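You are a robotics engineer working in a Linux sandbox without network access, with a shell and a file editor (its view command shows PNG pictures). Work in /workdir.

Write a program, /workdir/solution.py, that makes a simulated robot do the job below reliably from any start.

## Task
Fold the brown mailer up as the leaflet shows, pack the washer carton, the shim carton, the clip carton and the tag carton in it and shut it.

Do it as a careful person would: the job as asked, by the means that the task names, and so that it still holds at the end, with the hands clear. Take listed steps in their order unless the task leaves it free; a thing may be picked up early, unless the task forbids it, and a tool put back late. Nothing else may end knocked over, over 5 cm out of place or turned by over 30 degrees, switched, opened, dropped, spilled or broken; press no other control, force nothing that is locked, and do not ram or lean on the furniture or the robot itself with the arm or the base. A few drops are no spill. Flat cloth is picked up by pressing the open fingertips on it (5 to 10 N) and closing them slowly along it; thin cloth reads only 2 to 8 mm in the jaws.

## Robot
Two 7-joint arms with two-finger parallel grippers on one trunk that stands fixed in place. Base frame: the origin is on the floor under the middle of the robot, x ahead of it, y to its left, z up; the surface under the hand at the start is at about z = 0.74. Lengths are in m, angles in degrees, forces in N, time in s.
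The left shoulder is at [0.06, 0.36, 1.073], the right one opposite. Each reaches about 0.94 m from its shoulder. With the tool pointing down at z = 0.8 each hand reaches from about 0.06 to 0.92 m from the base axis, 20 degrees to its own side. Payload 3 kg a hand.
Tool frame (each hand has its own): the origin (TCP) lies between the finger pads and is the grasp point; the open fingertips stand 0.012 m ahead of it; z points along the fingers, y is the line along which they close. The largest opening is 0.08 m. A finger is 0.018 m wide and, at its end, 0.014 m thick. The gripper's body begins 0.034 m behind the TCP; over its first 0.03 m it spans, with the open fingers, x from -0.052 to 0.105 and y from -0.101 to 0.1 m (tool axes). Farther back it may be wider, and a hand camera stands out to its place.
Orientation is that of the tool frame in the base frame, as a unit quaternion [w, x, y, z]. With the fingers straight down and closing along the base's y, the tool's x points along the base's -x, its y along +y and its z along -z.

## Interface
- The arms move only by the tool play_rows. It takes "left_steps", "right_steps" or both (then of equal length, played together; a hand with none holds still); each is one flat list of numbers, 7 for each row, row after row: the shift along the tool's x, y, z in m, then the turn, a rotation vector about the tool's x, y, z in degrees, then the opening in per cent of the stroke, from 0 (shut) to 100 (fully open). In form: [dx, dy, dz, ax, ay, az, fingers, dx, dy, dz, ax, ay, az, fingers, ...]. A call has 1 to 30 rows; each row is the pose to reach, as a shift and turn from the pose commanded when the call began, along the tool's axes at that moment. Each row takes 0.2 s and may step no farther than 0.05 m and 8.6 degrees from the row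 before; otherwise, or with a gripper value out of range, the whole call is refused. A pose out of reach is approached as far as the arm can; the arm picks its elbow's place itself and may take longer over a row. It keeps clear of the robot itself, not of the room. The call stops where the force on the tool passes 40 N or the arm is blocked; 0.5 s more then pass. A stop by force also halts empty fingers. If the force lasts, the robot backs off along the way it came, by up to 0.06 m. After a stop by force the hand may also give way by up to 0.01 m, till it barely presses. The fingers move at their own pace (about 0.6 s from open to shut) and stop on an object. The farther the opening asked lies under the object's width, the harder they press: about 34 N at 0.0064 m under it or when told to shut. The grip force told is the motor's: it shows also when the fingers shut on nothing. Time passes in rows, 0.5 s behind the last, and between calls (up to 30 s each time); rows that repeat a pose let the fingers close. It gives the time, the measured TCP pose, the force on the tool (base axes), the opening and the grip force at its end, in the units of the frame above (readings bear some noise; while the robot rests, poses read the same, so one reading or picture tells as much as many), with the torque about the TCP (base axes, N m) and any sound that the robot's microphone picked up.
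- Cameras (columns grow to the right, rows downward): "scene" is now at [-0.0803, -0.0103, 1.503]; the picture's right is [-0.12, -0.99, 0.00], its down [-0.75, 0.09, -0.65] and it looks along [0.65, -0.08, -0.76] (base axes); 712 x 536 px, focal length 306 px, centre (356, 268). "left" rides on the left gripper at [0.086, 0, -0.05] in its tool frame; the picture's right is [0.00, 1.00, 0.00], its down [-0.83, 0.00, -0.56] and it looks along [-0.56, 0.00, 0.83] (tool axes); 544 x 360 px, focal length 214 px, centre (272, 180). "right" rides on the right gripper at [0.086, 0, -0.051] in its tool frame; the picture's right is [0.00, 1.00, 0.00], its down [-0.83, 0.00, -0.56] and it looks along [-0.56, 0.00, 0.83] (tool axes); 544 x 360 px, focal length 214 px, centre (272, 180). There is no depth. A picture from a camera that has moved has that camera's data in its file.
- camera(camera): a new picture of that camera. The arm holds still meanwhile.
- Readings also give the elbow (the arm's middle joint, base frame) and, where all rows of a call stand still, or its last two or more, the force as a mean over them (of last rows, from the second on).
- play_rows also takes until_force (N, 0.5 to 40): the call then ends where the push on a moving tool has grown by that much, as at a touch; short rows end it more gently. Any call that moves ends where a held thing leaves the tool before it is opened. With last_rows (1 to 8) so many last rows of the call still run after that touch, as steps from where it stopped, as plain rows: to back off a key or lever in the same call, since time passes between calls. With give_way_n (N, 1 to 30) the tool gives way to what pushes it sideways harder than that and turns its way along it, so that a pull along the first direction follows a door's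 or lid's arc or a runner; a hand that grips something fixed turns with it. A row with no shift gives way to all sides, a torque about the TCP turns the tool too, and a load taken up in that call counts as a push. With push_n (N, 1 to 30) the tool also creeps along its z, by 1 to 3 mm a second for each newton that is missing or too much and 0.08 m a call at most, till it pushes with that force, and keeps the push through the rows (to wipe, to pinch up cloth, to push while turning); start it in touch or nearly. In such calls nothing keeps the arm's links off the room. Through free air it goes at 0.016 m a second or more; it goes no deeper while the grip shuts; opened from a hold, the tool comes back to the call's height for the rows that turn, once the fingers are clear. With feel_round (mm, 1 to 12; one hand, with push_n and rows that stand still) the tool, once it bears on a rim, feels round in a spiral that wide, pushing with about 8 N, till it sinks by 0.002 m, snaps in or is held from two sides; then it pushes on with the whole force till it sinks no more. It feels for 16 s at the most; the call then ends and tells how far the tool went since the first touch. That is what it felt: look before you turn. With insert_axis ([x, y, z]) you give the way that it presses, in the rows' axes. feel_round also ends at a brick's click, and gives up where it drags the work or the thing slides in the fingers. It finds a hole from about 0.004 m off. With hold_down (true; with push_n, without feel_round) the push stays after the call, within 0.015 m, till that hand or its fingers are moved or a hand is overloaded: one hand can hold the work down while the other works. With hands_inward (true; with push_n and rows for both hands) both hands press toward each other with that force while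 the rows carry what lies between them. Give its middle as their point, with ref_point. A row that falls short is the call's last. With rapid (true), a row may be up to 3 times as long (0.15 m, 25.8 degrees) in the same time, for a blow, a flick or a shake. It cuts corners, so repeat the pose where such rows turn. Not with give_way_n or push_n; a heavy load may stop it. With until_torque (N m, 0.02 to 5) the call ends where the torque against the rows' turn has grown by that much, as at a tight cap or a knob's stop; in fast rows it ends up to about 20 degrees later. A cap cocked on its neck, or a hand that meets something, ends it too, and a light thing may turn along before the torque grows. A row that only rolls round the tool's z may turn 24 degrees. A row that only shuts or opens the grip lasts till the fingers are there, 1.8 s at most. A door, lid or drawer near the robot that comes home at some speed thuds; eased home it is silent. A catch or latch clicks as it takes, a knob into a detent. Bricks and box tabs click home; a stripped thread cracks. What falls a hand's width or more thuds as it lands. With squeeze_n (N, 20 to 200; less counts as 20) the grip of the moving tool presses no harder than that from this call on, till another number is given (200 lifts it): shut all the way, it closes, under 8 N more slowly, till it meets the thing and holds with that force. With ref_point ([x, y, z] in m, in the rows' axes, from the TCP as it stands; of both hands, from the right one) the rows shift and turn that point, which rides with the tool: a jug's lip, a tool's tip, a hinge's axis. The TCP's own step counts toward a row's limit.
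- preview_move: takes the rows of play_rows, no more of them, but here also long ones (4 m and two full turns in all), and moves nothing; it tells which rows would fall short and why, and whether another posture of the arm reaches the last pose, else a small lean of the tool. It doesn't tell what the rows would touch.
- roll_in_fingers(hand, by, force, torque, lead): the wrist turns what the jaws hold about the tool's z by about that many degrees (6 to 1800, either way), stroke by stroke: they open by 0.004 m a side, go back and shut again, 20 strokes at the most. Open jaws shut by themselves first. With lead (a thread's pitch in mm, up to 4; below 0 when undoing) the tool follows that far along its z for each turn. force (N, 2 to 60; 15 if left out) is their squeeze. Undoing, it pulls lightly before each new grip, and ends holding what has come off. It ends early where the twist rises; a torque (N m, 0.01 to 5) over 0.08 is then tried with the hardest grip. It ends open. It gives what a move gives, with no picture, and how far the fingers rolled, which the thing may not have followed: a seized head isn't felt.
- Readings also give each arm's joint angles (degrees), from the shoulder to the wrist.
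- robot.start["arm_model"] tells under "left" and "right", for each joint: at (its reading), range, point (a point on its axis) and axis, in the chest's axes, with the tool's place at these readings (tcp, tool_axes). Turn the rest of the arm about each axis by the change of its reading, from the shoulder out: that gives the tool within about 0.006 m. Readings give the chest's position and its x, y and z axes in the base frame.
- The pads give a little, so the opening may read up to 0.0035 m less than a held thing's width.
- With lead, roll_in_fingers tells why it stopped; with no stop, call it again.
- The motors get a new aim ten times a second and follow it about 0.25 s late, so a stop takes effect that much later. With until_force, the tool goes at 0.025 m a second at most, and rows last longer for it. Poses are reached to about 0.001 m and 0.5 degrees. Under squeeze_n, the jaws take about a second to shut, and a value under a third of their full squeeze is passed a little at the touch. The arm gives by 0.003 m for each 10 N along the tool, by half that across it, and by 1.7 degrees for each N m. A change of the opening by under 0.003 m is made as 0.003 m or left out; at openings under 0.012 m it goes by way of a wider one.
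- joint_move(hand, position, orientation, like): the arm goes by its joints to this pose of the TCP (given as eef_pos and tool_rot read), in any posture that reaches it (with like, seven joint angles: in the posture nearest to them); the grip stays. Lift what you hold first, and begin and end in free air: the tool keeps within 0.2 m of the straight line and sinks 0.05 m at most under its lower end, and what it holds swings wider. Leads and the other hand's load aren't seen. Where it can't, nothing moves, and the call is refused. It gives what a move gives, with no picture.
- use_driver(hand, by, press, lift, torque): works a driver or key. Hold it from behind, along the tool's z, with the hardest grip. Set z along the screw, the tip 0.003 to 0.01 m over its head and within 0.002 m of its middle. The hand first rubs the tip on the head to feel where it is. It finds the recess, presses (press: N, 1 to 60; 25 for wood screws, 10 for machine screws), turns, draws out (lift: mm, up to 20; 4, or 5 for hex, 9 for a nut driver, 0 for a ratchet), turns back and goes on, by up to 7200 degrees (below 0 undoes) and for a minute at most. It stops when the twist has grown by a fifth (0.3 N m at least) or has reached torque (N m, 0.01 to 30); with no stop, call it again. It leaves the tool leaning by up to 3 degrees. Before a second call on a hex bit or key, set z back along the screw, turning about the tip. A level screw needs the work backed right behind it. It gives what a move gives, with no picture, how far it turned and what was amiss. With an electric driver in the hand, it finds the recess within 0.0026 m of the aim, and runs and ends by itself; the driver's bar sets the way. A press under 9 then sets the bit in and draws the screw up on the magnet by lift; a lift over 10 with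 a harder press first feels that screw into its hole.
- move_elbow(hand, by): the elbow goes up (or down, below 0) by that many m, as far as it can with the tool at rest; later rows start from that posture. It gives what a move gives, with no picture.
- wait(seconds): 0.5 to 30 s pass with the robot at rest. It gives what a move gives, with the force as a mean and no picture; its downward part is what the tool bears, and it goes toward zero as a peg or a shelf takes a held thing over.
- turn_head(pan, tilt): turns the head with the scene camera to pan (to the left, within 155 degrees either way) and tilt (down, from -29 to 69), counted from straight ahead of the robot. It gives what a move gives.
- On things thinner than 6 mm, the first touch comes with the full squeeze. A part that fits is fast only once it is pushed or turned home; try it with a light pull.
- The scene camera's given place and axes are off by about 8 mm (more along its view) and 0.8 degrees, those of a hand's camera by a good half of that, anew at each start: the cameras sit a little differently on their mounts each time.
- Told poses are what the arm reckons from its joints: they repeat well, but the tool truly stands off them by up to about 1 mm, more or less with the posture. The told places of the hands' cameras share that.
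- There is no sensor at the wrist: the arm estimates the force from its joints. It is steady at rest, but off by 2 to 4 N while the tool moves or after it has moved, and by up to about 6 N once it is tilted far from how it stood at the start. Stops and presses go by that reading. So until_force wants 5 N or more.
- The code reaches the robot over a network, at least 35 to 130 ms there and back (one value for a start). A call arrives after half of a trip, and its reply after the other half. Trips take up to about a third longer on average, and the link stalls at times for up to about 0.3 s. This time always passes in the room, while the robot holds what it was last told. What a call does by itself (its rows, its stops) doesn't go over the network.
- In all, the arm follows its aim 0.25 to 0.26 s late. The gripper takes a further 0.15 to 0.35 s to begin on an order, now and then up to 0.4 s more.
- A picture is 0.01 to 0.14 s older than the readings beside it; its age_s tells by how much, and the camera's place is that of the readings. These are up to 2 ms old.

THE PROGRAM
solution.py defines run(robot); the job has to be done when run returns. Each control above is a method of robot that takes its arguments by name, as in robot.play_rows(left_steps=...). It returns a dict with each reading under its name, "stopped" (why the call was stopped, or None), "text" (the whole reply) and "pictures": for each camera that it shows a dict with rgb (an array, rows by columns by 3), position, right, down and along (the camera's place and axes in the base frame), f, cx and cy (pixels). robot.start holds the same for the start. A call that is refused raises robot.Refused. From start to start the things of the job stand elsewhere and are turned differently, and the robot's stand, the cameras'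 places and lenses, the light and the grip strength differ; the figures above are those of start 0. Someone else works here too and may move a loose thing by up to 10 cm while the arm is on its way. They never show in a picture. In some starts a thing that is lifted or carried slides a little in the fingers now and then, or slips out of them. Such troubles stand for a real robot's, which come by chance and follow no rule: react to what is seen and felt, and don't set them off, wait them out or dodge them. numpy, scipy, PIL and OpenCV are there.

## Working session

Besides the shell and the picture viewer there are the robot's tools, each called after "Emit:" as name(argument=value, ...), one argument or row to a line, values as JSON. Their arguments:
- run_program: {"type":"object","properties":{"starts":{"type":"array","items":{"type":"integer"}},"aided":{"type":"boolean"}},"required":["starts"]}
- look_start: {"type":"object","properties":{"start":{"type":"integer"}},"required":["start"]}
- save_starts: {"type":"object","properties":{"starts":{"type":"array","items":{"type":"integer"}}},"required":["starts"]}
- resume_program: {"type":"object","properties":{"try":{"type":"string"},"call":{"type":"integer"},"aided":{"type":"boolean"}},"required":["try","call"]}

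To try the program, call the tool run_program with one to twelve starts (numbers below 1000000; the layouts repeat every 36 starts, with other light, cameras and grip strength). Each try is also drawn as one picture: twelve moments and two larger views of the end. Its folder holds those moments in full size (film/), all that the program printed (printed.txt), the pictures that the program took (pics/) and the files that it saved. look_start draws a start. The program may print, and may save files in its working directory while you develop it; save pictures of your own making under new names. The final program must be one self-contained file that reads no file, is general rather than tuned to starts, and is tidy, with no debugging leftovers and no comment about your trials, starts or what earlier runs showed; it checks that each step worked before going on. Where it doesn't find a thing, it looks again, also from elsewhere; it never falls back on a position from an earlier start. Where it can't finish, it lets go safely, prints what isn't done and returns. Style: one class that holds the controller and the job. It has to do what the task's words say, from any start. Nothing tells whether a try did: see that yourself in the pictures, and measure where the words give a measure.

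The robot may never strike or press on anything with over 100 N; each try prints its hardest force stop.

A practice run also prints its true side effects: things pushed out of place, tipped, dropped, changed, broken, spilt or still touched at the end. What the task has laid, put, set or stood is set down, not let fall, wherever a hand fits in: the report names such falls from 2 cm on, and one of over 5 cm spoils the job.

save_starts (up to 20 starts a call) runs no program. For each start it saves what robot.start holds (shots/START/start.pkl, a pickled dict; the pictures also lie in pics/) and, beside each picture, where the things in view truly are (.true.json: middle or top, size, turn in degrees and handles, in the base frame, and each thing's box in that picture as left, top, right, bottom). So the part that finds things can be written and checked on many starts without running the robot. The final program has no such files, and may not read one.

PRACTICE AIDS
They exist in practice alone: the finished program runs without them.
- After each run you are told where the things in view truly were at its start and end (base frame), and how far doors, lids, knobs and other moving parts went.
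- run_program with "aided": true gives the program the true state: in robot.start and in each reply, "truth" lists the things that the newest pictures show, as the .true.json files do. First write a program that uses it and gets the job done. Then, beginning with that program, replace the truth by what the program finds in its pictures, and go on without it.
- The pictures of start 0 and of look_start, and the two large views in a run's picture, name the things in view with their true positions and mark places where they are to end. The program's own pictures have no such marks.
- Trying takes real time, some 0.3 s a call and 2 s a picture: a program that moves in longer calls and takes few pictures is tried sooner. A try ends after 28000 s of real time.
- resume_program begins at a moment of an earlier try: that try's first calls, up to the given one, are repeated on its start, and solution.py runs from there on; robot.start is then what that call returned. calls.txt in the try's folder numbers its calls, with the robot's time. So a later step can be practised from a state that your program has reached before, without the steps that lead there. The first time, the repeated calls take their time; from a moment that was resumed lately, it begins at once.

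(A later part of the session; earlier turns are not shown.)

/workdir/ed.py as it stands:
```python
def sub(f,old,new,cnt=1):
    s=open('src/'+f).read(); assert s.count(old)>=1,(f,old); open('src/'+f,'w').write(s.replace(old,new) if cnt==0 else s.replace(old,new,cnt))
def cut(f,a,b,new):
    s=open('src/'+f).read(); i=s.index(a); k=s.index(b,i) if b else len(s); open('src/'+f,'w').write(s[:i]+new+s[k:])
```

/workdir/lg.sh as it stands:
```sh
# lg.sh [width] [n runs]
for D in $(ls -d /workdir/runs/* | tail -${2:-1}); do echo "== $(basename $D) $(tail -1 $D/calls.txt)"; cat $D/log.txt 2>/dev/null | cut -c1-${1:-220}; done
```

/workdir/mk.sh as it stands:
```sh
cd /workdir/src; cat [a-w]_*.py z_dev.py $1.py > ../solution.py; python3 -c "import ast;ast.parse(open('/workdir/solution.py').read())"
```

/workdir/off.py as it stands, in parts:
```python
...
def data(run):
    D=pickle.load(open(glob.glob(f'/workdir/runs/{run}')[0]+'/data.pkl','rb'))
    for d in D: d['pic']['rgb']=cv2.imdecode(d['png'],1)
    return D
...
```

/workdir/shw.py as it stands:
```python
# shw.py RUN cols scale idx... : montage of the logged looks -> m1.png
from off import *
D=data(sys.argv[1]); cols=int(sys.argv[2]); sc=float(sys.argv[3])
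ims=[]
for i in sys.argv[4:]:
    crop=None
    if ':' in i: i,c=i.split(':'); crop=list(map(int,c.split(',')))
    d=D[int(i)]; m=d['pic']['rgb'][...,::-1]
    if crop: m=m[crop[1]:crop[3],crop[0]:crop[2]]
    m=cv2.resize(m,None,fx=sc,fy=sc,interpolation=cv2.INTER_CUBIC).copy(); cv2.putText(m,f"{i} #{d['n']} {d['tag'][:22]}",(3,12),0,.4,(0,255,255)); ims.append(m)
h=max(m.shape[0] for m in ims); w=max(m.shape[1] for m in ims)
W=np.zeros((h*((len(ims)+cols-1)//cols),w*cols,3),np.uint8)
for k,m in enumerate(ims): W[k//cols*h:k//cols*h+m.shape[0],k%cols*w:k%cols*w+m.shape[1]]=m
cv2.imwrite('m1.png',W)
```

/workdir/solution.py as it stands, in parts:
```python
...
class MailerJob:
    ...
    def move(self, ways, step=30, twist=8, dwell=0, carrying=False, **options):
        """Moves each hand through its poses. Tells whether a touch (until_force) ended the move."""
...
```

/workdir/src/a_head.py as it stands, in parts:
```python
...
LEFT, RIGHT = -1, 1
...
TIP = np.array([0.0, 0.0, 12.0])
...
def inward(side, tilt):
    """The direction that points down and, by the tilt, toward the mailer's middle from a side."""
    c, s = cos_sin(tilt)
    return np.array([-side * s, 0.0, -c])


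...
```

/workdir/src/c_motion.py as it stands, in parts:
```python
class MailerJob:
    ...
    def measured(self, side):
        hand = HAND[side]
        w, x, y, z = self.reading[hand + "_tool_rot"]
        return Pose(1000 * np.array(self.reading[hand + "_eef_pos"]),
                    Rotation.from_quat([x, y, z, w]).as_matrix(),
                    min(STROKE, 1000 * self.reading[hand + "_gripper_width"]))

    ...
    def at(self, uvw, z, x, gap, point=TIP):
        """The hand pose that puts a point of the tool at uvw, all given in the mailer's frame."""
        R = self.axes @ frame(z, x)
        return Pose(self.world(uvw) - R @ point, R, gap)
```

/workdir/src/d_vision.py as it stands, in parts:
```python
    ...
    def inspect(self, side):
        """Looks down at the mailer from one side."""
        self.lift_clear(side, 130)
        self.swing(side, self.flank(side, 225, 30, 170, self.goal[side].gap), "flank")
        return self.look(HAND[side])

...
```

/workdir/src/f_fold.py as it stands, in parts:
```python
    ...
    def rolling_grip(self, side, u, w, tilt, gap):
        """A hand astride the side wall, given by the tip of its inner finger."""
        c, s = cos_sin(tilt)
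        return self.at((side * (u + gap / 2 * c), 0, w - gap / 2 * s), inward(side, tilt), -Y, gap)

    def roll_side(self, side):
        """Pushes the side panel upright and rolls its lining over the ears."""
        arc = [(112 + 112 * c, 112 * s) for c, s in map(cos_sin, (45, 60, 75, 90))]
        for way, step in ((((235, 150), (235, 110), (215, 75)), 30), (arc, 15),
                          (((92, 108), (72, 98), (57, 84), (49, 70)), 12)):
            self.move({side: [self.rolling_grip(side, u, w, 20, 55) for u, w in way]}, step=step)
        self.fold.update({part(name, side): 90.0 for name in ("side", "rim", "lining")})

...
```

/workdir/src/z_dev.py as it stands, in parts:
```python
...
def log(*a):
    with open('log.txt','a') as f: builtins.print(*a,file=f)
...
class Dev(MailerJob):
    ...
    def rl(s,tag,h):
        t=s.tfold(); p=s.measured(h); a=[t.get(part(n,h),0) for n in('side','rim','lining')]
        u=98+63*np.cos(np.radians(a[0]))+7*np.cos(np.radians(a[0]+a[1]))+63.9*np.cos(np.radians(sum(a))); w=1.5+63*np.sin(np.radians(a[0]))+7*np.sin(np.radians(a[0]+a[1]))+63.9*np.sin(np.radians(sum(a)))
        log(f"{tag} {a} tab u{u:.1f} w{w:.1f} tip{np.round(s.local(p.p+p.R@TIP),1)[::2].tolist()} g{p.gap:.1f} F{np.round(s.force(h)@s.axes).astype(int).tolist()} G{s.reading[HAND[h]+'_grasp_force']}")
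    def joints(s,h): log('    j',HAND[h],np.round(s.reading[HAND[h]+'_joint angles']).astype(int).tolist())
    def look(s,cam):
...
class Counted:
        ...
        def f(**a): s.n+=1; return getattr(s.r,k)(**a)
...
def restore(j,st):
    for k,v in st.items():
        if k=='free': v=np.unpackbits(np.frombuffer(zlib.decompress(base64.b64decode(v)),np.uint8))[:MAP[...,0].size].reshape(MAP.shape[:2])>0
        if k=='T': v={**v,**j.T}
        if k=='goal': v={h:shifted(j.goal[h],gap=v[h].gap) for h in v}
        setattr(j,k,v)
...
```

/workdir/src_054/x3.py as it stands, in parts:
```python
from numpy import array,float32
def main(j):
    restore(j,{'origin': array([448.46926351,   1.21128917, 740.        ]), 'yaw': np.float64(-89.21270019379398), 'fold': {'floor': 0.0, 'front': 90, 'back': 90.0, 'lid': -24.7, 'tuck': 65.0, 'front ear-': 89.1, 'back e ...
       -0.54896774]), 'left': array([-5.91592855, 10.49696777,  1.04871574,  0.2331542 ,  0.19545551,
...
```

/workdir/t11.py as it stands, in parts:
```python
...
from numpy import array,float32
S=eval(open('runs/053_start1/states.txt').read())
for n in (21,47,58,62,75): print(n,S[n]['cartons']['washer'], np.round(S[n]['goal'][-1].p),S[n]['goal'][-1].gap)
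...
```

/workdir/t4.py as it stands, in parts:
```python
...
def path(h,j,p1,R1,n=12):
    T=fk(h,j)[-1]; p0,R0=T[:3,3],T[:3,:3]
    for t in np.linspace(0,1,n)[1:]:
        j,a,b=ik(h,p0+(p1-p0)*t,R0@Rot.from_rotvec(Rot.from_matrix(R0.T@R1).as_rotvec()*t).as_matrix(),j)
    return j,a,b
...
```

View /workdir/m1.png

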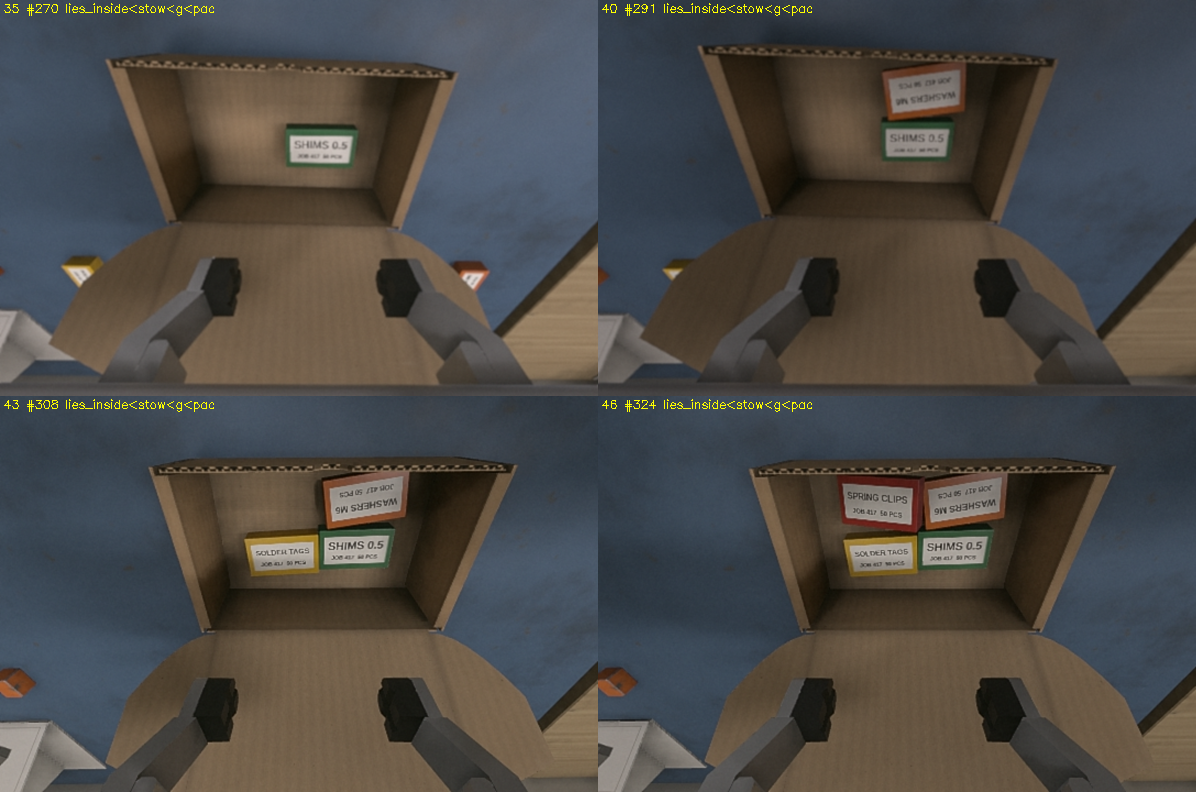

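```bash
cd /workdir && for d in runs/054_* runs/058_start5 runs/059_start5; do echo $d; grep -E "stow|spot|slip|carry" $d/log.txt | tail -12 | cut -c1-150; done; grep -n "def stow" -A32 src_054/g_pack.py; grep -n SLOTS src_054/*.py; tail -3 runs/061_start5/calls.txt; ls runs/061_start5/film
```

```text
runs/054_start1
   spot tag 0.95 [1.8 1.2] 0
   spot tag 0.94 [1.6 0.2] 0
   spot tag 0.96 [ 1.8 -0.9] 0
   spot washer 0.91 [0.3 0.6] 0
   spot clip 0.96 [0.5 1.9] 1
runs/054_start12
   spot tag 0.95 [0.4 0.9] -1
   spot shim 0.94 [-1.  -0.1] -1
   spot washer 0.95 [-0.5 -0.6] -1
405 #206 stow['washer', -40, 21, 1]->False c[-272, 306, 9] -88 t0 | m[1, 0, 1] 0 t0 bw=90 lbe=90 lfe=90 liw=96 low=90 lwt=84 l=-20
   spot washer 0.95 [ 0.3 -0.2] -1
427 #220 stow['washer', -40, 21, 1]->True c[-42, 20, 12] -90 t0 | m[1, 1, 1] -1 t0 bw=90 fw=90 lbe=90 liw=96 low=90 lwt=84 l=-20 rwt=81
   spot shim 0.96 [ 0.2 -0.9] 0
452 #234 stow['shim', 0, 21, 1]->True c[-2, 21, 12] 89 t0 | m[1, 1, 1] -1 t0 bw=90 fw=90 lbe=90 liw=96 low=90 lwt=84 l=-20 rwt=81
   spot clip 0.94 [0.6 2. ] 0
477 #249 stow['clip', 40, 21, 1]->True c[42, 19, 12] -90 t0 | m[1, 1, 1] -1 t0 bw=90 fw=90 lwt=84 l=-20 riw=98 row=90 rwt=81
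   spot tag 0.96 [-0.2  0.6] 0
501 #263 stow['tag', 0, -30, 0]->True c[2, -30, 12] 0 t0 | m[1, 1, 1] -1 t0 bw=90 fw=90 lwt=84 l=-24 rfe=90 riw=98 row=90 rwt=81
runs/054_start16
   spot shim 0.97 [2.3 1.9] 0
   spot clip 0.97 [1.3 0.2] 0
   spot shim 0.95 [ 2.4 -0.1] 0
396 #204 stow['shim', -40, 21, 1]->True c[-42, 18, 12] 90 t0 | m[0, -2, 1] -0 t0 bw=90 fw=90 lbe=90 liw=95 low=90 lwt=84 l=-15 rwt=84
   spot washer 0.97 [ 3.2 -1.1] 0
   spot washer 0.95 [3.  0.2] 1
436 #229 stow['washer', 0, 21, 1]->True c[0, 18, 12] 90 t0 | m[0, -2, 1] -0 t0 bw=90 fw=90 lbe=90 liw=95 low=90 lwt=84 l=-19 rwt=84
   spot tag 0.96 [ 1.8 -1.5] 0
462 #244 stow['tag', 40, 21, 1]->True c[40, 19, 12] 90 t0 | m[0, -2, 1] -0 t0 bw=90 fw=90 lwt=84 l=-19 riw=95 row=90 rwt=84
   spot clip 0.97 [ 1.3 -1.4] 0
485 #258 stow['clip', 0, -30, 0]->True c[-2, -32, 12] 1 t0 | m[0, -2, 1] -0 t0 bw=90 fw=90 lwt=84 l=-19 riw=95 row=90 rwt=84
runs/054_start5
   spot tag 0.96 [1.9 1.7] 0
   spot shim 0.98 [-0.2 -2.8] 0
   spot clip 0.97 [ 1.4 -0.1] 0
   spot washer 0.90 [ 2.  -3.4] 0
   spot shim 0.94 [ 2.3 -1.4] 0
434 #231 stow['shim', -40, 21, 1]->True c[-39, 19, 12] -90 t0 | m[1, -1, 1] 0 t0 bw=90 fw=90 lbe=90 liw=92 low=90 lwt=88 l=-19 rwt=88
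   spot washer 0.93 [ 3.6 -2. ] 0
457 #245 stow['washer', 0, 21, 1]->True c[-2, 17, 12] -90 t0 | m[1, -1, 1] 0 t0 bw=90 fw=90 lbe=90 liw=92 low=90 lwt=88 l=-21 rwt=88
   spot clip 0.97 [2.  1.3] 0
479 #259 stow['clip', 40, 21, 1]->True c[40, 19, 12] -90 t0 | m[1, -1, 1] 0 t0 bw=90 fw=90 lwt=88 l=-21 riw=91 row=90 rwt=88
   spot tag 0.97 [ 1.  -0.1] 0
504 #273 stow['tag', 0, -30, 0]->True c[0, -33, 20] 0 t31 | m[1, -1, 1] 0 t0 bw=90 fw=90 lwt=88 l=-25 riw=91 row=90 rwt=88
runs/058_start5
runs/059_start5
122:    def stow(self, name, u, v):
123-        """Takes a carton round the open lid and lays it in the box. Tells whether it lies there."""
124-        grip = self.carton_grip(name, 0, 0)
125-        if not self.pick_up(name, grip, 9.5):
126-            return False
127-        carton, side = self.cartons[name], grip.side
128-        low = carton.size[2] - 9.5
129-        start = self.local(carton.p)
130-
131-        def over(u, v, w):
132-            return self.at((u, v, w), -Z, -Y, 0)
133-
134-        wide = side * max(265, abs(start[0])) if start[1] > 30 else start[0]
135-        way = [self.carton_pose(carton, grip, low + 24, 0), over(wide, start[1], low + 24),
136-               over(wide, min(start[1], 10), low + 24), over(side * 205, 5, low + 28), over(side * 160, 5, low + 76),
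137-               over(u, v, low + 76), over(u, v, max(22.5, low + 3.5) + 8)]
138-        self.carry(name, grip, way, over(u, v, max(22.5, low + 3.5)))
139-        if self.lies_inside(name, side):
140-            return True
141-        self.search_carton(name)
142-        return False
143-
144-    def lies_inside(self, name, side):
145-        """Whether the hand's camera, raised over the box, sees the carton's colour on the floor."""
146-        self.move({side: self.at((side * 20, 10, 150), -Z, -Y, 60)})
147-        view = self.look(HAND[side])
148-        self.move({side: self.at((side * 270, -10, 170), -Z, -Y, 60)}, step=45)
149-        spots = self.world([[(u, v, 21) for u in np.arange(-80, 80, 1.0)] for v in np.arange(-56, 56, 1.0)])
150-        tones = sample(view.tones, project(view, spots))
151-        beside_label = cv2.dilate(pale(tones).astype(np.uint8), np.ones((9, 9), np.uint8)) > 0
152-        return np.sum(coloured(tones, name) & beside_label) > 120
153-
154-    def pack_cartons(self):
575 1119.5 s play_rows
576 1121.4 s play_rows
577 1123.6 s joint_move
00_0s.png
01_53s.png
02_129s.png
03_217s.png
04_321s.png
05_477s.png
06_566s.png
07_660s.png
08_711s.png
09_795s.png
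10_969s.png
11_1124s.png
```

```bash
cd /workdir && cat > res.py <<'E'
# res.py RUN:CALL[,RUN:CALL...] 'code' : build a solution.py that resumes from the job state after that call
import sys,glob,os
from off import *
from numpy import array,float32
S={}
for rc in sys.argv[1].split(','):
    run,n=rc.split(':'); n=int(n); d=glob.glob(f'runs/{run}')[0]
    t=[float(l.split()[1]) for l in open(d+'/calls.txt') if l.split()[0]==str(n)][0]
    S[t]=(n,eval(open(d+'/states.txt').read())[n])
code=sys.argv[2]
if os.path.exists(code): code=open(code).read()
open('src/x3.py','w').write("from numpy import array,float32\ndef main(j):\n    S="+repr(S)+"\n    j.robot.n,st=S[min(S,key=lambda t:abs(t-j.reading['t']))]\n    restore(j,st)\n"+"".join("    "+l+"\n" for l in code.split("\n")))
os.system('sh mk.sh x3')
E
python3 - <<'E'
from ed import *
sub('z_dev.py','''    def joints(s,h):''','''    def move(s,ways,*a,**k):
        r=super().move(ways,*a,**k); f=sys._getframe(1)
        if f.f_code.co_name in s.verbose: s.rl(f'     #{s.robot.n}',next(iter(ways)))
        return r
    verbose=()
    def joints(s,h):''')
E
python3 res.py 061_start1:187,061_start5:201 "j.verbose=('lock_side','roll_side')
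j.inspect(LEFT); j.roll_side(LEFT); j.lock_side(LEFT)"; head -3 runs/061_start1/calls.txt
```

```text
1 1.6 s joint_move
2 3.1 s joint_move
3 4.3 s turn_head
```

Emit:
resume_program(
  try="061_start1",
  call=187,
  aided=true,
)

```text
start 1: the program ran to its end; ended at 386 s after 14 calls; force stops 0; side effects: mailer front is still touched; picture: runs/062_start1/film.png
truly, at the start (base frame, m): brown mailer middle [0.471, -0.068, 0.741], turned -81.0 degrees; washer carton middle [0.541, 0.259, 0.749], turned -9.0 degrees; brown mailer inside top [0.475, -0.067, 0.743], turned -81.0 degrees; shim carton middle [0.729, 0.132, 0.749], turned 34.0 degrees; clip carton middle [0.507, -0.363, 0.749], turned 49.0 degrees; tag carton middle [0.604, -0.283, 0.749], turned 141.0 degrees; brown mailer right inner wall middle [0.503, -0.264, 0.741], turned to 0.0 degrees (shut 90.0, open 0.0); brown mailer right wall top middle [0.497, -0.23, 0.741], turned to 0.0 degrees (shut 90.0, open 0.0); brown mailer right outer wall middle [0.492, -0.196, 0.741], turned to -0.0 degrees (shut 90.0, open 0.0); knurled nut middle [0.488, -0.465, 0.749], turned -90.0 degrees; brown mailer right back ear middle [0.579, -0.173, 0.741], turned to 0.0 degrees (shut 90.0, open 0.0); brown mailer right front ear middle [0.402, -0.201, 0.741], turned to -0.0 degrees (shut 90.0, open 0.0); brown mailer left inner wall middle [0.44, 0.129, 0.741], turned to 0.0 degrees (shut 90.0, open 0.0); clamp strap middle [0.563, -0.5, 0.746], turned -90.0 degrees; heel block middle [0.648, -0.47, 0.75], turned -90.0 degrees; brown mailer left wall top middle [0.446, 0.095, 0.741], turned to 0.0 degrees (shut 90.0, open 0.0)
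truly, at the end (base frame, m): brown mailer middle [0.452, -0.002, 0.742], turned -91.0 degrees; washer carton middle [0.664, 0.254, 0.749], turned 0.0 degrees; brown mailer inside top [0.456, -0.002, 0.743], turned -91.0 degrees; shim carton middle [0.729, 0.132, 0.749], turned 34.0 degrees; clip carton middle [0.506, -0.369, 0.749], turned 0.0 degrees; brown mailer right wall top middle [0.45, -0.097, 0.804], turned to 92.5 degrees (shut 90.0, open 0.0); brown mailer right inner wall middle [0.45, -0.093, 0.773], turned to 86.8 degrees (shut 90.0, open 0.0); brown mailer right outer wall middle [0.45, -0.101, 0.773], turned to 89.6 degrees (shut 90.0, open 0.0); brown mailer front wall middle [0.393, -0.001, 0.773], turned to 90.0 degrees (shut 90.0, open 0.0); brown mailer right back ear middle [0.483, -0.098, 0.772], turned to 89.5 degrees (shut 90.0, open 0.0); brown mailer left lid wing middle [0.531, 0.107, 0.86], turned to 0.7 degrees (shut 90.0, open 0.0); brown mailer left wall top middle [0.454, 0.093, 0.805], turned to 86.2 degrees (shut 90.0, open 0.0); brown mailer back wall middle [0.511, -0.003, 0.773], turned to 90.3 degrees (shut 90.0, open 0.0); brown mailer left outer wall middle [0.454, 0.096, 0.773], turned to 89.6 degrees (shut 90.0, open 0.0); brown mailer left inner wall middle [0.454, 0.089, 0.774], turned to 93.1 degrees (shut 90.0, open 0.0); brown mailer left front ear middle [0.422, 0.094, 0.772], turned to 89.5 degrees (shut 90.0, open 0.0)
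truly, parts that move: brown mailer right inner wall turns from 90 (shut) to 0 (open) degrees: 0 at the start, 0 to 109.7 on the way, 86.8 at the end; brown mailer right wall top turns from 90 (shut) to 0 (open) degrees: 0 at the start, -0.1 to 99.2 on the way, 92.5 at the end; brown mailer right outer wall turns from 90 (shut) to 0 (open) degrees: -0 at the start, -0 to 90.4 on the way, 89.6 at the end; brown mailer right back ear turns from 90 (shut) to 0 (open) degrees: 0 at the start, -66.4 to 156.5 on the way, 89.5 at the end; brown mailer right front ear turns from 90 (shut) to 0 (open) degrees: -0 at the start, -0 to 153.7 on the way, 89.5 at the end; brown mailer left inner wall turns from 90 (shut) to 0 (open) degrees: 0 at the start, 0 to 109.7 on the way, 93.1 at the end; brown mailer left wall top turns from 90 (shut) to 0 (open) degrees: 0 at the start, 0 to 99 on the way, 86.2 at the end; brown mailer right lid wing turns from 90 (shut) to 0 (open) degrees: 0 at the start, -1 to 0.4 on the way, 0.4 at the end
```

Emit:
resume_program(
  try="061_start5",
  call=201,
  aided=true,
)

```text
start 5: the program ran to its end; ended at 450 s after 30 calls; force stops 0; side effects: mailer front is still touched; picture: runs/063_start5/film.png
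truly, at the start (base frame, m): brown mailer middle [0.513, 0.038, 0.741], turned -110.0 degrees; washer carton middle [0.429, 0.309, 0.749], turned -153.0 degrees; brown mailer inside top [0.517, 0.037, 0.743], turned -110.0 degrees; shim carton middle [0.552, 0.308, 0.749], turned 14.0 degrees; clip carton middle [0.512, -0.276, 0.749], turned 121.0 degrees; tag carton middle [0.604, -0.276, 0.749], turned 23.0 degrees; brown mailer left inner wall middle [0.581, 0.225, 0.741], turned to 0.0 degrees (shut 90.0, open 0.0); brown mailer right back ear middle [0.555, -0.106, 0.741], turned to 0.0 degrees (shut 90.0, open 0.0); brown mailer right lid wing middle [0.644, -0.127, 0.741], turned to 0.0 degrees (shut 90.0, open 0.0); brown mailer left wall top middle [0.569, 0.193, 0.741], turned to 0.0 degrees (shut 90.0, open 0.0); brown mailer right inner wall middle [0.445, -0.149, 0.741], turned to 0.0 degrees (shut 90.0, open 0.0); knurled nut middle [0.488, -0.415, 0.749], turned -90.0 degrees; heel block middle [0.648, -0.42, 0.75], turned -90.0 degrees; brown mailer right wall top middle [0.456, -0.117, 0.741], turned to 0.0 degrees (shut 90.0, open 0.0); brown mailer left outer wall middle [0.557, 0.16, 0.741], turned to -0.0 degrees (shut 90.0, open 0.0); clamp strap middle [0.563, -0.45, 0.746], turned -90.0 degrees
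truly, at the end (base frame, m): brown mailer middle [0.452, -0.003, 0.742], turned -90.0 degrees; washer carton middle [0.665, 0.244, 0.749], turned 180.0 degrees; brown mailer inside top [0.456, -0.003, 0.743], turned -90.0 degrees; clip carton middle [0.414, -0.369, 0.749], turned -180.0 degrees; tag carton middle [0.661, -0.276, 0.749], turned 0.0 degrees; brown mailer right wall top middle [0.453, -0.098, 0.805], turned to 93.7 degrees (shut 90.0, open 0.0); brown mailer right inner wall middle [0.452, -0.094, 0.773], turned to 85.7 degrees (shut 90.0, open 0.0); brown mailer right outer wall middle [0.452, -0.101, 0.774], turned to 89.6 degrees (shut 90.0, open 0.0); brown mailer front wall middle [0.393, -0.003, 0.773], turned to 89.8 degrees (shut 90.0, open 0.0); brown mailer right back ear middle [0.485, -0.098, 0.772], turned to 89.5 degrees (shut 90.0, open 0.0); brown mailer left lid wing middle [0.529, 0.108, 0.86], turned to 0.6 degrees (shut 90.0, open 0.0); brown mailer left wall top middle [0.452, 0.093, 0.806], turned to 69.4 degrees (shut 90.0, open 0.0); brown mailer back wall middle [0.511, -0.002, 0.773], turned to 89.8 degrees (shut 90.0, open 0.0); brown mailer left outer wall middle [0.452, 0.096, 0.774], turned to 89.9 degrees (shut 90.0, open 0.0); brown mailer left inner wall middle [0.452, 0.089, 0.776], turned to 109.0 degrees (shut 90.0, open 0.0); brown mailer left front ear middle [0.419, 0.092, 0.772], turned to 89.6 degrees (shut 90.0, open 0.0)
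truly, parts that move: brown mailer left inner wall turns from 90 (shut) to 0 (open) degrees: 0 at the start, 0 to 111.2 on the way, 109 at the end; brown mailer right back ear turns from 90 (shut) to 0 (open) degrees: 0 at the start, -67.6 to 153.8 on the way, 89.5 at the end; brown mailer right lid wing turns from 90 (shut) to 0 (open) degrees: 0 at the start, -0.6 to 0.8 on the way, 0.7 at the end; brown mailer left wall top turns from 90 (shut) to 0 (open) degrees: 0 at the start, -0.1 to 98.9 on the way, 69.4 at the end; brown mailer right inner wall turns from 90 (shut) to 0 (open) degrees: 0 at the start, 0 to 105.4 on the way, 85.7 at the end; brown mailer right wall top turns from 90 (shut) to 0 (open) degrees: 0 at the start, 0 to 99.3 on the way, 93.7 at the end; brown mailer left outer wall turns from 90 (shut) to 0 (open) degrees: -0 at the start, -0.5 to 90.4 on the way, 89.9 at the end; brown mailer right outer wall turns from 90 (shut) to 0 (open) degrees: -0 at the start, -0 to 90.4 on the way, 89.6 at the end
```

```bash
cd /workdir; sh lg.sh 150 2
```

```text
== 062_start1 201 385.7 s play_rows
     #191 [41.1, 1.2, 1.3] tab u196.9 w91.7 tip[-240.4, 65.1] g55.1 F[-1, 0, 0] G0.2
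     #192 [87.8, 3.8, 3.1] tab u95.0 w135.1 tip[-137.2, 102.8] g55.0 F[-3, 0, 1] G0.1
     #193 [90.4, 74.0, 11.6] tab u27.1 w70.8 tip[-74.5, 61.3] g55.1 F[-2, 0, 3] G0.0
     #194 [90.3, 99.0, 56.4] tab u64.5 w5.1 tip[-86.8, 24.4] g27.9 F[2, 0, 0] G1.4
     #195 [90.0, 70.3, 109.7] tab u91.4 w3.0 tip[-94.3, 26.4] g9.2 F[-3, 0, 5] G32.0
     #196 [89.9, 69.4, 109.3] tab u90.0 w3.1 tip[-95.0, 26.4] g13.2 F[1, 0, 0] G0.1
     #197 [90.1, 69.4, 109.3] tab u90.0 w3.1 tip[-93.5, 21.9] g13.2 F[-2, -3, 18] G0.0
   note #198 lock_side: {'heard': 'click, click'}
     #198 [89.5, 86.1, 93.3] tab u90.3 w1.1 tip[-95.0, 19.9] g14.5 F[1, -3, 22] G3.8
     #199 [89.6, 86.2, 93.1] tab u90.2 w1.1 tip[-94.4, 24.7] g13.2 F[0, -1, 0] G0.0
     #201 [89.6, 86.2, 93.1] tab u90.2 w1.1 tip[-184.4, 140.1] g25.2 F[1, 1, -1] G0.0
386 #201 lock_side[-1]->True hold[1.0, 67.2, 52.6] | m[0, 0, 2] 0 t0 bw=90 fw=90 low=90 lwt=86 rbe=90 rfe=90 riw=87 row=90 rwt=92
== 063_start5 231 450.4 s play_rows
     #205 [40.9, 1.2, 1.3] tab u197.2 w91.3 tip[-240.8, 65.9] g54.8 F[2, 1, 0] G0.1
     #206 [87.1, 4.0, 3.3] tab u96.2 w135.1 tip[-137.8, 103.0] g54.7 F[1, 0, -2] G0.1
     #207 [90.4, 73.4, 11.5] tab u27.2 w71.7 tip[-74.4, 62.2] g54.8 F[1, 0, 1] G0.1
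     #208 [90.3, 98.9, 57.5] tab u65.5 w4.7 tip[-87.1, 25.2] g28.4 F[3, 0, 1] G0.4
     #209 [90.0, 69.8, 110.2] tab u91.4 w3.0 tip[-94.6, 27.8] g9.2 F[3, -1, 7] G38.8
     #210 [89.9, 69.4, 109.4] tab u90.1 w3.1 tip[-94.8, 27.7] g13.2 F[3, 0, 1] G0.0
     #211 [90.2, 69.3, 109.4] tab u90.0 w3.1 tip[-93.5, 22.0] g13.2 F[0, -2, 16] G0.0
     #212 [89.8, 69.9, 108.9] tab u90.1 w3.0 tip[-94.5, 21.8] g14.2 F[5, -4, 23] G4.0
     #213 [89.9, 69.4, 109.3] tab u90.0 w3.1 tip[-94.8, 25.6] g13.2 F[2, 1, 0] G0.0
     #214 [90.0, 69.2, 110.8] tab u91.5 w3.1 tip[-94.3, 25.6] g9.1 F[2, 0, 0] G38.7
     #215 [89.8, 69.6, 107.7] tab u88.4 w3.1 tip[-94.2, 25.5] g13.2 F[3, 1, 0] G0.2
     #216 [89.8, 70.3, 106.9] tab u88.3 w3.1 tip[-93.7, 21.8] g13.1 F[1, -6, 15] G0.1
     #217 [89.7, 70.3, 107.0] tab u88.4 w3.1 tip[-95.0, 21.8] g14.5 F[4, -5, 25] G5.5
     #218 [89.8, 69.6, 107.7] tab u88.4 w3.1 tip[-94.4, 25.2] g13.3 F[2, 0, 0] G0.1
     #219 [90.0, 68.8, 111.2] tab u91.5 w3.1 tip[-94.4, 25.4] g9.1 F[1, 0, 1] G39.3
     #220 [89.6, 70.3, 104.9] tab u86.1 w3.3 tip[-93.9, 25.6] g13.4 F[3, -1, 1] G1.3
     #221 [89.6, 70.4, 104.8] tab u86.1 w3.3 tip[-93.3, 22.0] g13.2 F[1, -3, 16] G0.3
     #222 [89.6, 69.9, 105.9] tab u86.8 w3.3 tip[-95.6, 21.9] g14.3 F[4, -5, 25] G8.3
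   note #223 lock_side: {'stopped in row 5 (left hand)': 'the held thing left the tool'}
     #224 [89.7, 69.8, 106.1] tab u86.9 w3.2 tip[-94.2, 24.7] g12.4 F[1, 1, -1] G1.4
     #225 [90.0, 69.2, 110.9] tab u91.6 w3.1 tip[-94.6, 24.3] g9.1 F[-1, 1, -1] G39.0
     #226 [89.6, 70.1, 105.4] tab u86.4 w3.3 tip[-94.0, 24.7] g12.5 F[1, 2, -1] G5.1
     #227 [89.7, 70.1, 105.6] tab u86.6 w3.2 tip[-93.8, 22.0] g12.6 F[0, -4, 17] G6.1
     #228 [89.8, 69.8, 108.8] tab u89.9 w3.1 tip[-96.1, 22.1] g12.4 F[0, -5, 28] G6.5
     #229 [89.9, 69.4, 109.2] tab u89.9 w3.1 tip[-94.3, 24.7] g14.2 F[0, 1, -2] G0.0
     #231 [89.9, 69.4, 109.1] tab u89.8 w3.1 tip[-185.0, 139.3] g25.2 F[1, 0, 0] G0.0
450 #231 lock_side[-1]->False hold[1.0, 67.7, 53.2] | m[0, 0, 2] -0 t0 bw=90 fw=90 low=90 lwt=69 rbe=90 rfe=90 riw=86 row=90 rwt=94
```

```bash
cd /workdir && cat > ex.txt <<'E'
j.verbose=('main',); side=LEFT
j.inspect(LEFT); j.roll_side(LEFT)
def astride(w, gap, tilt=0.0, pivot=46.0):
    return j.at((side * 94.5, 0, w + pivot), inward(side, tilt), -Y, gap, TIP - pivot * Z)
way = ((49, 70, 20, 55), (55, 52, 10, 46), (62, 38, 3, 39), (64, 24, 0, 37), (74, 24, 0, 27))
j.move({side: [j.rolling_grip(side, *stage) for stage in way]}, step=6, dwell=2)
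j.move({side: astride(25, 0)}, step=4, dwell=6)
for g in (11.5,11,10.5,10,9.5,9,8.5):
    j.move({side: astride(25, 15)}, dwell=3)
    log('gap',g)
    j.move({side: astride(25, g)}, dwell=4)
    if 'click' in j.sounds: break
j.move({side: astride(25, 14)}, dwell=3)
j.move({side: astride(18, 14)}, step=2, dwell=2)
log('close under press')
j.move({side: astride(18, 0)}, dwell=5, squeeze_n=20)
j.move({side: astride(16, 13)}, dwell=5, squeeze_n=200)
E
python3 res.py 061_start1:187,061_start5:201 ex.txt
```

```text
(no output)
```

Emit:
resume_program(
  try="061_start5",
  call=201,
  aided=true,
)

```text
start 5: the program ran to its end; ended at 434 s after 26 calls; force stops 0; side effects: mailer front is still touched; mailer left roll is still touched; picture: runs/064_start5/film.png
truly, at the start (base frame, m): brown mailer middle [0.513, 0.038, 0.741], turned -110.0 degrees; washer carton middle [0.429, 0.309, 0.749], turned -153.0 degrees; brown mailer inside top [0.517, 0.037, 0.743], turned -110.0 degrees; shim carton middle [0.552, 0.308, 0.749], turned 14.0 degrees; clip carton middle [0.512, -0.276, 0.749], turned 121.0 degrees; tag carton middle [0.604, -0.276, 0.749], turned 23.0 degrees; brown mailer left inner wall middle [0.581, 0.225, 0.741], turned to 0.0 degrees (shut 90.0, open 0.0); brown mailer right back ear middle [0.555, -0.106, 0.741], turned to 0.0 degrees (shut 90.0, open 0.0); brown mailer right lid wing middle [0.644, -0.127, 0.741], turned to 0.0 degrees (shut 90.0, open 0.0); brown mailer left wall top middle [0.569, 0.193, 0.741], turned to 0.0 degrees (shut 90.0, open 0.0); brown mailer right inner wall middle [0.445, -0.149, 0.741], turned to 0.0 degrees (shut 90.0, open 0.0); knurled nut middle [0.488, -0.415, 0.749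], turned -90.0 degrees; heel block middle [0.648, -0.42, 0.75], turned -90.0 degrees; brown mailer right wall top middle [0.456, -0.117, 0.741], turned to 0.0 degrees (shut 90.0, open 0.0); brown mailer left outer wall middle [0.557, 0.16, 0.741], turned to -0.0 degrees (shut 90.0, open 0.0); clamp strap middle [0.563, -0.45, 0.746], turned -90.0 degrees
truly, at the end (base frame, m): brown mailer middle [0.453, -0.004, 0.742], turned -90.0 degrees; washer carton middle [0.665, 0.244, 0.749], turned 180.0 degrees; brown mailer inside top [0.457, -0.004, 0.743], turned -90.0 degrees; shim carton middle [0.664, 0.311, 0.749], turned 0.0 degrees; clip carton middle [0.414, -0.369, 0.749], turned -180.0 degrees; tag carton middle [0.661, -0.276, 0.749], turned 0.0 degrees; brown mailer left inner wall middle [0.453, 0.088, 0.774], turned to 94.9 degrees (shut 90.0, open 0.0); brown mailer left outer wall middle [0.453, 0.095, 0.773], turned to 89.9 degrees (shut 90.0, open 0.0); brown mailer left wall top middle [0.453, 0.091, 0.805], turned to 84.8 degrees (shut 90.0, open 0.0); brown mailer left front ear middle [0.42, 0.092, 0.772], turned to 89.6 degrees (shut 90.0, open 0.0); brown mailer left back ear middle [0.486, 0.091, 0.772], turned to 89.6 degrees (shut 90.0, open 0.0); brown mailer right wall top middle [0.452, -0.099, 0.805], turned to 93.7 degrees (shut 90.0, open 0.0); brown mailer right inner wall middle [0.452, -0.095, 0.773], turned to 85.7 degrees (shut 90.0, open 0.0); brown mailer right outer wall middle [0.452, -0.102, 0.774], turned to 89.6 degrees (shut 90.0, open 0.0); brown mailer front wall middle [0.394, -0.003, 0.773], turned to 89.9 degrees (shut 90.0, open 0.0); brown mailer right back ear middle [0.485, -0.099, 0.772], turned to 89.5 degrees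 (shut 90.0, open 0.0)
truly, parts that move: brown mailer left inner wall turns from 90 (shut) to 0 (open) degrees: 0 at the start, 0 to 110.2 on the way, 94.9 at the end; brown mailer right back ear turns from 90 (shut) to 0 (open) degrees: 0 at the start, 0 to 89.5 on the way, 89.5 at the end; brown mailer right lid wing turns from 90 (shut) to 0 (open) degrees: 0 at the start, 0 to 0.7 on the way, 0.7 at the end; brown mailer left wall top turns from 90 (shut) to 0 (open) degrees: 0 at the start, 0 to 98.9 on the way, 84.8 at the end; brown mailer right inner wall turns from 90 (shut) to 0 (open) degrees: 0 at the start, 0 to 85.7 on the way, 85.7 at the end; brown mailer right wall top turns from 90 (shut) to 0 (open) degrees: 0 at the start, 0 to 93.7 on the way, 93.7 at the end; brown mailer left outer wall turns from 90 (shut) to 0 (open) degrees: -0 at the start, -0 to 90.4 on the way, 89.9 at the end; brown mailer right outer wall turns from 90 (shut) to 0 (open) degrees: 89.6 at the start, 89.6 to 89.6 on the way, 89.6 at the end
```

```bash
cd /workdir; sh lg.sh 150 1
```

```text
== 064_start5 227 433.7 s play_rows
     #208 [90.3, 98.9, 56.8] tab u64.8 w5.0 tip[-86.3, 25.4] g28.2 F[3, 0, 1] G0.8
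     #209 [90.0, 69.9, 110.2] tab u91.5 w3.0 tip[-94.5, 27.2] g9.2 F[3, 1, 5] G39.0
     #210 [89.9, 69.4, 109.3] tab u90.0 w3.1 tip[-94.7, 27.2] g15.2 F[3, 1, 1] G0.0
gap 11.5
     #211 [89.9, 69.3, 109.4] tab u90.0 w3.1 tip[-94.6, 27.2] g11.2 F[3, 1, 1] G0.2
     #212 [89.9, 69.3, 109.3] tab u89.9 w3.1 tip[-94.7, 27.2] g15.2 F[3, 1, 1] G0.1
gap 11
     #213 [89.9, 69.3, 109.3] tab u89.9 w3.1 tip[-94.6, 27.2] g11.3 F[3, 1, 1] G0.2
     #214 [89.9, 69.4, 109.3] tab u90.0 w3.1 tip[-94.6, 27.2] g15.4 F[3, 1, 1] G0.1
gap 10.5
     #215 [89.9, 69.3, 109.3] tab u89.9 w3.1 tip[-94.4, 27.3] g10.6 F[4, 0, 1] G1.0
     #216 [89.9, 69.4, 109.2] tab u89.9 w3.1 tip[-94.4, 27.2] g15.5 F[3, 1, 1] G0.0
gap 10
     #217 [89.9, 69.4, 109.1] tab u89.8 w3.1 tip[-94.2, 27.3] g10.6 F[3, 1, 1] G0.4
     #218 [89.9, 69.4, 109.0] tab u89.7 w3.1 tip[-94.2, 27.3] g14.6 F[3, 1, 1] G0.0
gap 9.5
     #219 [89.9, 69.3, 109.3] tab u89.9 w3.1 tip[-94.1, 27.3] g10.1 F[3, 0, 1] G4.4
     #220 [89.9, 69.4, 109.1] tab u89.8 w3.1 tip[-94.1, 27.3] g15.1 F[2, 1, 1] G0.1
gap 9
     #221 [89.9, 69.2, 109.7] tab u90.2 w3.1 tip[-94.0, 27.3] g9.8 F[2, 0, 1] G6.1
     #222 [89.9, 69.2, 109.7] tab u90.2 w3.1 tip[-94.0, 27.3] g14.8 F[2, 1, 1] G0.0
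gap 8.5
     #223 [90.0, 70.5, 109.6] tab u91.5 w2.9 tip[-94.2, 27.2] g9.4 F[2, 0, 1] G6.8
     #224 [89.9, 69.4, 109.3] tab u90.0 w3.1 tip[-94.2, 27.2] g14.4 F[2, 1, 1] G0.1
     #225 [89.9, 69.5, 109.1] tab u89.9 w3.1 tip[-93.7, 22.0] g14.4 F[1, -1, 7] G0.1
close under press
     #226 [90.0, 71.9, 108.2] tab u91.5 w2.8 tip[-93.9, 22.0] g9.2 F[0, -2, 8] G25.3
   note #227 main: {'heard': 'click, click'}
     #227 [89.9, 84.8, 94.9] tab u90.7 w1.2 tip[-92.9, 20.3] g13.2 F[2, -3, 10] G0.1
```

```bash
cd /workdir && sed -n 186,222p runs/061_start1/calls.txt | tr '\n' ';'; python3 - <<'E'
s=open('res.py').read()
s=s.replace("S[t]=(n,eval(open(d+'/states.txt').read())[n])","A=eval(open(d+'/states.txt').read()); S[t]=(n,A[max(k for k in A if k<=n)])")
open('res.py','w').write(s)
E
cat > ex.txt <<'E'
j.verbose=('main',); side=LEFT
def astride(w, gap, tilt=0.0, pivot=46.0, u=94.5):
    return j.at((side * u, 0, w + pivot), inward(side, tilt), -Y, gap, TIP - pivot * Z)
j.goal[LEFT]=astride(25,0)
j.rl('start',LEFT)
j.move({side: astride(25, 0, 10, 0)}, twist=2)
j.move({side: astride(25, 0)}, twist=2)
for k in range(2):
    log('reopen')
    j.move({side: astride(25, 27, u=87.5)}, dwell=4)
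    j.move({side: astride(25, 30, -10, 0, u=88)}, twist=4, dwell=1)
    j.move({side: astride(25, 0, -10, 0, u=95.5)}, step=2, dwell=5)
    j.move({side: astride(25, 0)}, twist=3, dwell=2)
    if j.measured(side).gap<11: break
j.move({side: astride(25, 14)}, dwell=3)
j.move({side: astride(18, 14)}, step=2, dwell=2)
log('close under press')
j.move({side: astride(18, 0)}, dwell=5, squeeze_n=20)
j.move({side: astride(16, 13)}, dwell=5, squeeze_n=200)
E
python3 res.py 061_start1:196 ex.txt
```

```text
186 354.6 s play_rows;187 356.3 s play_rows;188 357.1 s play_rows;189 358.4 s joint_move;190 358.5 s camera;191 358.6 s camera;192 362.9 s play_rows;193 365.0 s play_rows;194 367.2 s play_rows;195 370.1 s play_rows;196 372.3 s play_rows;197 374.5 s play_rows;198 376.4 s play_rows;199 380.6 s play_rows;200 382.4 s play_rows;201 383.1 s play_rows;202 385.5 s play_rows;203 386.8 s play_rows;204 388.8 s play_rows;205 393.0 s play_rows;206 394.5 s play_rows;207 396.9 s play_rows;208 398.2 s play_rows;209 400.2 s play_rows;210 404.3 s play_rows;211 406.1 s play_rows;212 406.9 s play_rows;213 409.0 s play_rows;214 410.4 s play_rows;215 412.4 s play_rows;216 416.5 s play_rows;217 418.1 s play_rows;218 420.2 s play_rows;219 422.2 s play_rows;220 422.9 s play_rows;221 425.4 s joint_move;222 425.5 s camera;
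```

Emit:
resume_program(
  try="061_start1",
  call=196,
  aided=true,
)

```text
start 1: the program ran to its end; ended at 390 s after 10 calls; force stops 0; side effects: mailer front is still touched; mailer left roll is still touched; picture: runs/065_start1/film.png
truly, at the start (base frame, m): brown mailer middle [0.471, -0.068, 0.741], turned -81.0 degrees; washer carton middle [0.541, 0.259, 0.749], turned -9.0 degrees; brown mailer inside top [0.475, -0.067, 0.743], turned -81.0 degrees; shim carton middle [0.729, 0.132, 0.749], turned 34.0 degrees; clip carton middle [0.507, -0.363, 0.749], turned 49.0 degrees; tag carton middle [0.604, -0.283, 0.749], turned 141.0 degrees; brown mailer right inner wall middle [0.503, -0.264, 0.741], turned to 0.0 degrees (shut 90.0, open 0.0); brown mailer right wall top middle [0.497, -0.23, 0.741], turned to 0.0 degrees (shut 90.0, open 0.0); brown mailer right outer wall middle [0.492, -0.196, 0.741], turned to -0.0 degrees (shut 90.0, open 0.0); knurled nut middle [0.488, -0.465, 0.749], turned -90.0 degrees; brown mailer right back ear middle [0.579, -0.173, 0.741], turned to 0.0 degrees (shut 90.0, open 0.0); brown mailer right front ear middle [0.402, -0.201, 0.741], turned to -0.0 degrees (shut 90.0, open 0.0); brown mailer left inner wall middle [0.44, 0.129, 0.741], turned to 0.0 degrees (shut 90.0, open 0.0); clamp strap middle [0.563, -0.5, 0.746], turned -90.0 degrees; heel block middle [0.648, -0.47, 0.75], turned -90.0 degrees; brown mailer left wall top middle [0.446, 0.095, 0.741], turned to 0.0 degrees (shut 90.0, open 0.0)
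truly, at the end (base frame, m): brown mailer middle [0.453, -0.002, 0.742], turned -91.0 degrees; brown mailer inside top [0.457, -0.002, 0.743], turned -91.0 degrees; clip carton middle [0.506, -0.369, 0.749], turned 0.0 degrees; brown mailer left inner wall middle [0.455, 0.089, 0.774], turned to 92.1 degrees (shut 90.0, open 0.0); brown mailer left outer wall middle [0.455, 0.096, 0.773], turned to 89.9 degrees (shut 90.0, open 0.0); brown mailer left back ear middle [0.487, 0.092, 0.772], turned to 89.6 degrees (shut 90.0, open 0.0); brown mailer left front ear middle [0.422, 0.093, 0.772], turned to 89.6 degrees (shut 90.0, open 0.0); brown mailer right wall top middle [0.45, -0.098, 0.804], turned to 92.5 degrees (shut 90.0, open 0.0); brown mailer right inner wall middle [0.45, -0.094, 0.773], turned to 86.8 degrees (shut 90.0, open 0.0); brown mailer front wall middle [0.393, -0.001, 0.773], turned to 89.7 degrees (shut 90.0, open 0.0); brown mailer right outer wall middle [0.45, -0.101, 0.773], turned to 89.6 degrees (shut 90.0, open 0.0); brown mailer back wall middle [0.511, -0.004, 0.773], turned to 90.3 degrees (shut 90.0, open 0.0); brown mailer left lid wing middle [0.532, 0.106, 0.86], turned to 0.7 degrees (shut 90.0, open 0.0); brown mailer lid middle [0.529, -0.004, 0.859], turned to -18.3 degrees (shut 90.0, open 0.0); brown mailer tuck flap middle [0.556, -0.005, 0.94], turned to 0.0 degrees (shut 90.0, open 0.0); knurled nut middle [0.488, -0.465, 0.749], turned -90.0 degrees
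truly, parts that move: brown mailer right inner wall turns from 90 (shut) to 0 (open) degrees: 0 at the start, 0 to 86.8 on the way, 86.8 at the end; brown mailer right wall top turns from 90 (shut) to 0 (open) degrees: 0 at the start, 0 to 92.5 on the way, 92.5 at the end; brown mailer right outer wall turns from 90 (shut) to 0 (open) degrees: -0 at the start, -0 to 89.6 on the way, 89.6 at the end; brown mailer right back ear turns from 90 (shut) to 0 (open) degrees: 0 at the start, 0 to 0 on the way, 0 at the end; brown mailer right front ear turns from 90 (shut) to 0 (open) degrees: -0 at the start, -0 to -0 on the way, -0 at the end; brown mailer left inner wall turns from 90 (shut) to 0 (open) degrees: 0 at the start, 0 to 117 on the way, 92.1 at the end; brown mailer left wall top turns from 90 (shut) to 0 (open) degrees: 0 at the start, 0 to 0 on the way, 0 at the end; brown mailer front wall turns from 90 (shut) to 0 (open) degrees: 90 at the start, 89.7 to 90 on the way, 89.7 at the end
```

```bash
cd /workdir; sh lg.sh 150 1
```

```text
== 065_start1 206 390.2 s play_rows
start [90.0, 1.2, 110.7] tab u38.6 w47.7 tip[-95.0, 26.0] g9.2 F[-1, -2, 7] G31.7
     #197 [90.2, 1.2, 116.4] tab u41.1 w41.7 tip[-94.3, 26.0] g11.0 F[5, 1, 5] G31.9
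     #198 [89.8, 1.2, 104.5] tab u36.5 w54.4 tip[-95.3, 25.3] g9.3 F[0, 1, 5] G32.0
reopen
     #199 [89.7, 1.2, 103.6] tab u36.4 w55.5 tip[-87.9, 24.4] g27.3 F[-1, 0, 2] G0.0
     #200 [89.7, 1.2, 103.6] tab u36.4 w55.5 tip[-87.7, 24.2] g30.2 F[0, 1, 1] G0.0
     #201 [90.4, 1.2, 105.5] tab u36.3 w52.7 tip[-95.8, 24.9] g11.3 F[-3, 1, 3] G32.4
     #202 [90.3, 1.2, 117.0] tab u41.3 w41.0 tip[-94.7, 24.9] g9.0 F[0, -1, 4] G32.4
     #203 [89.7, 1.2, 106.4] tab u37.2 w52.5 tip[-94.7, 24.8] g14.2 F[2, 0, 0] G0.6
     #204 [89.6, 1.2, 105.4] tab u37.0 w53.7 tip[-93.8, 21.6] g14.0 F[2, -3, 11] G0.0
close under press
     #205 [89.9, 1.2, 109.6] tab u38.2 w48.9 tip[-94.3, 21.6] g9.8 F[-1, -3, 12] G19.0
   note #206 main: {'heard': 'click, click'}
     #206 [89.9, 1.2, 92.1] tab u34.2 w67.9 tip[-93.4, 19.6] g12.8 F[1, -3, 11] G0.0
```

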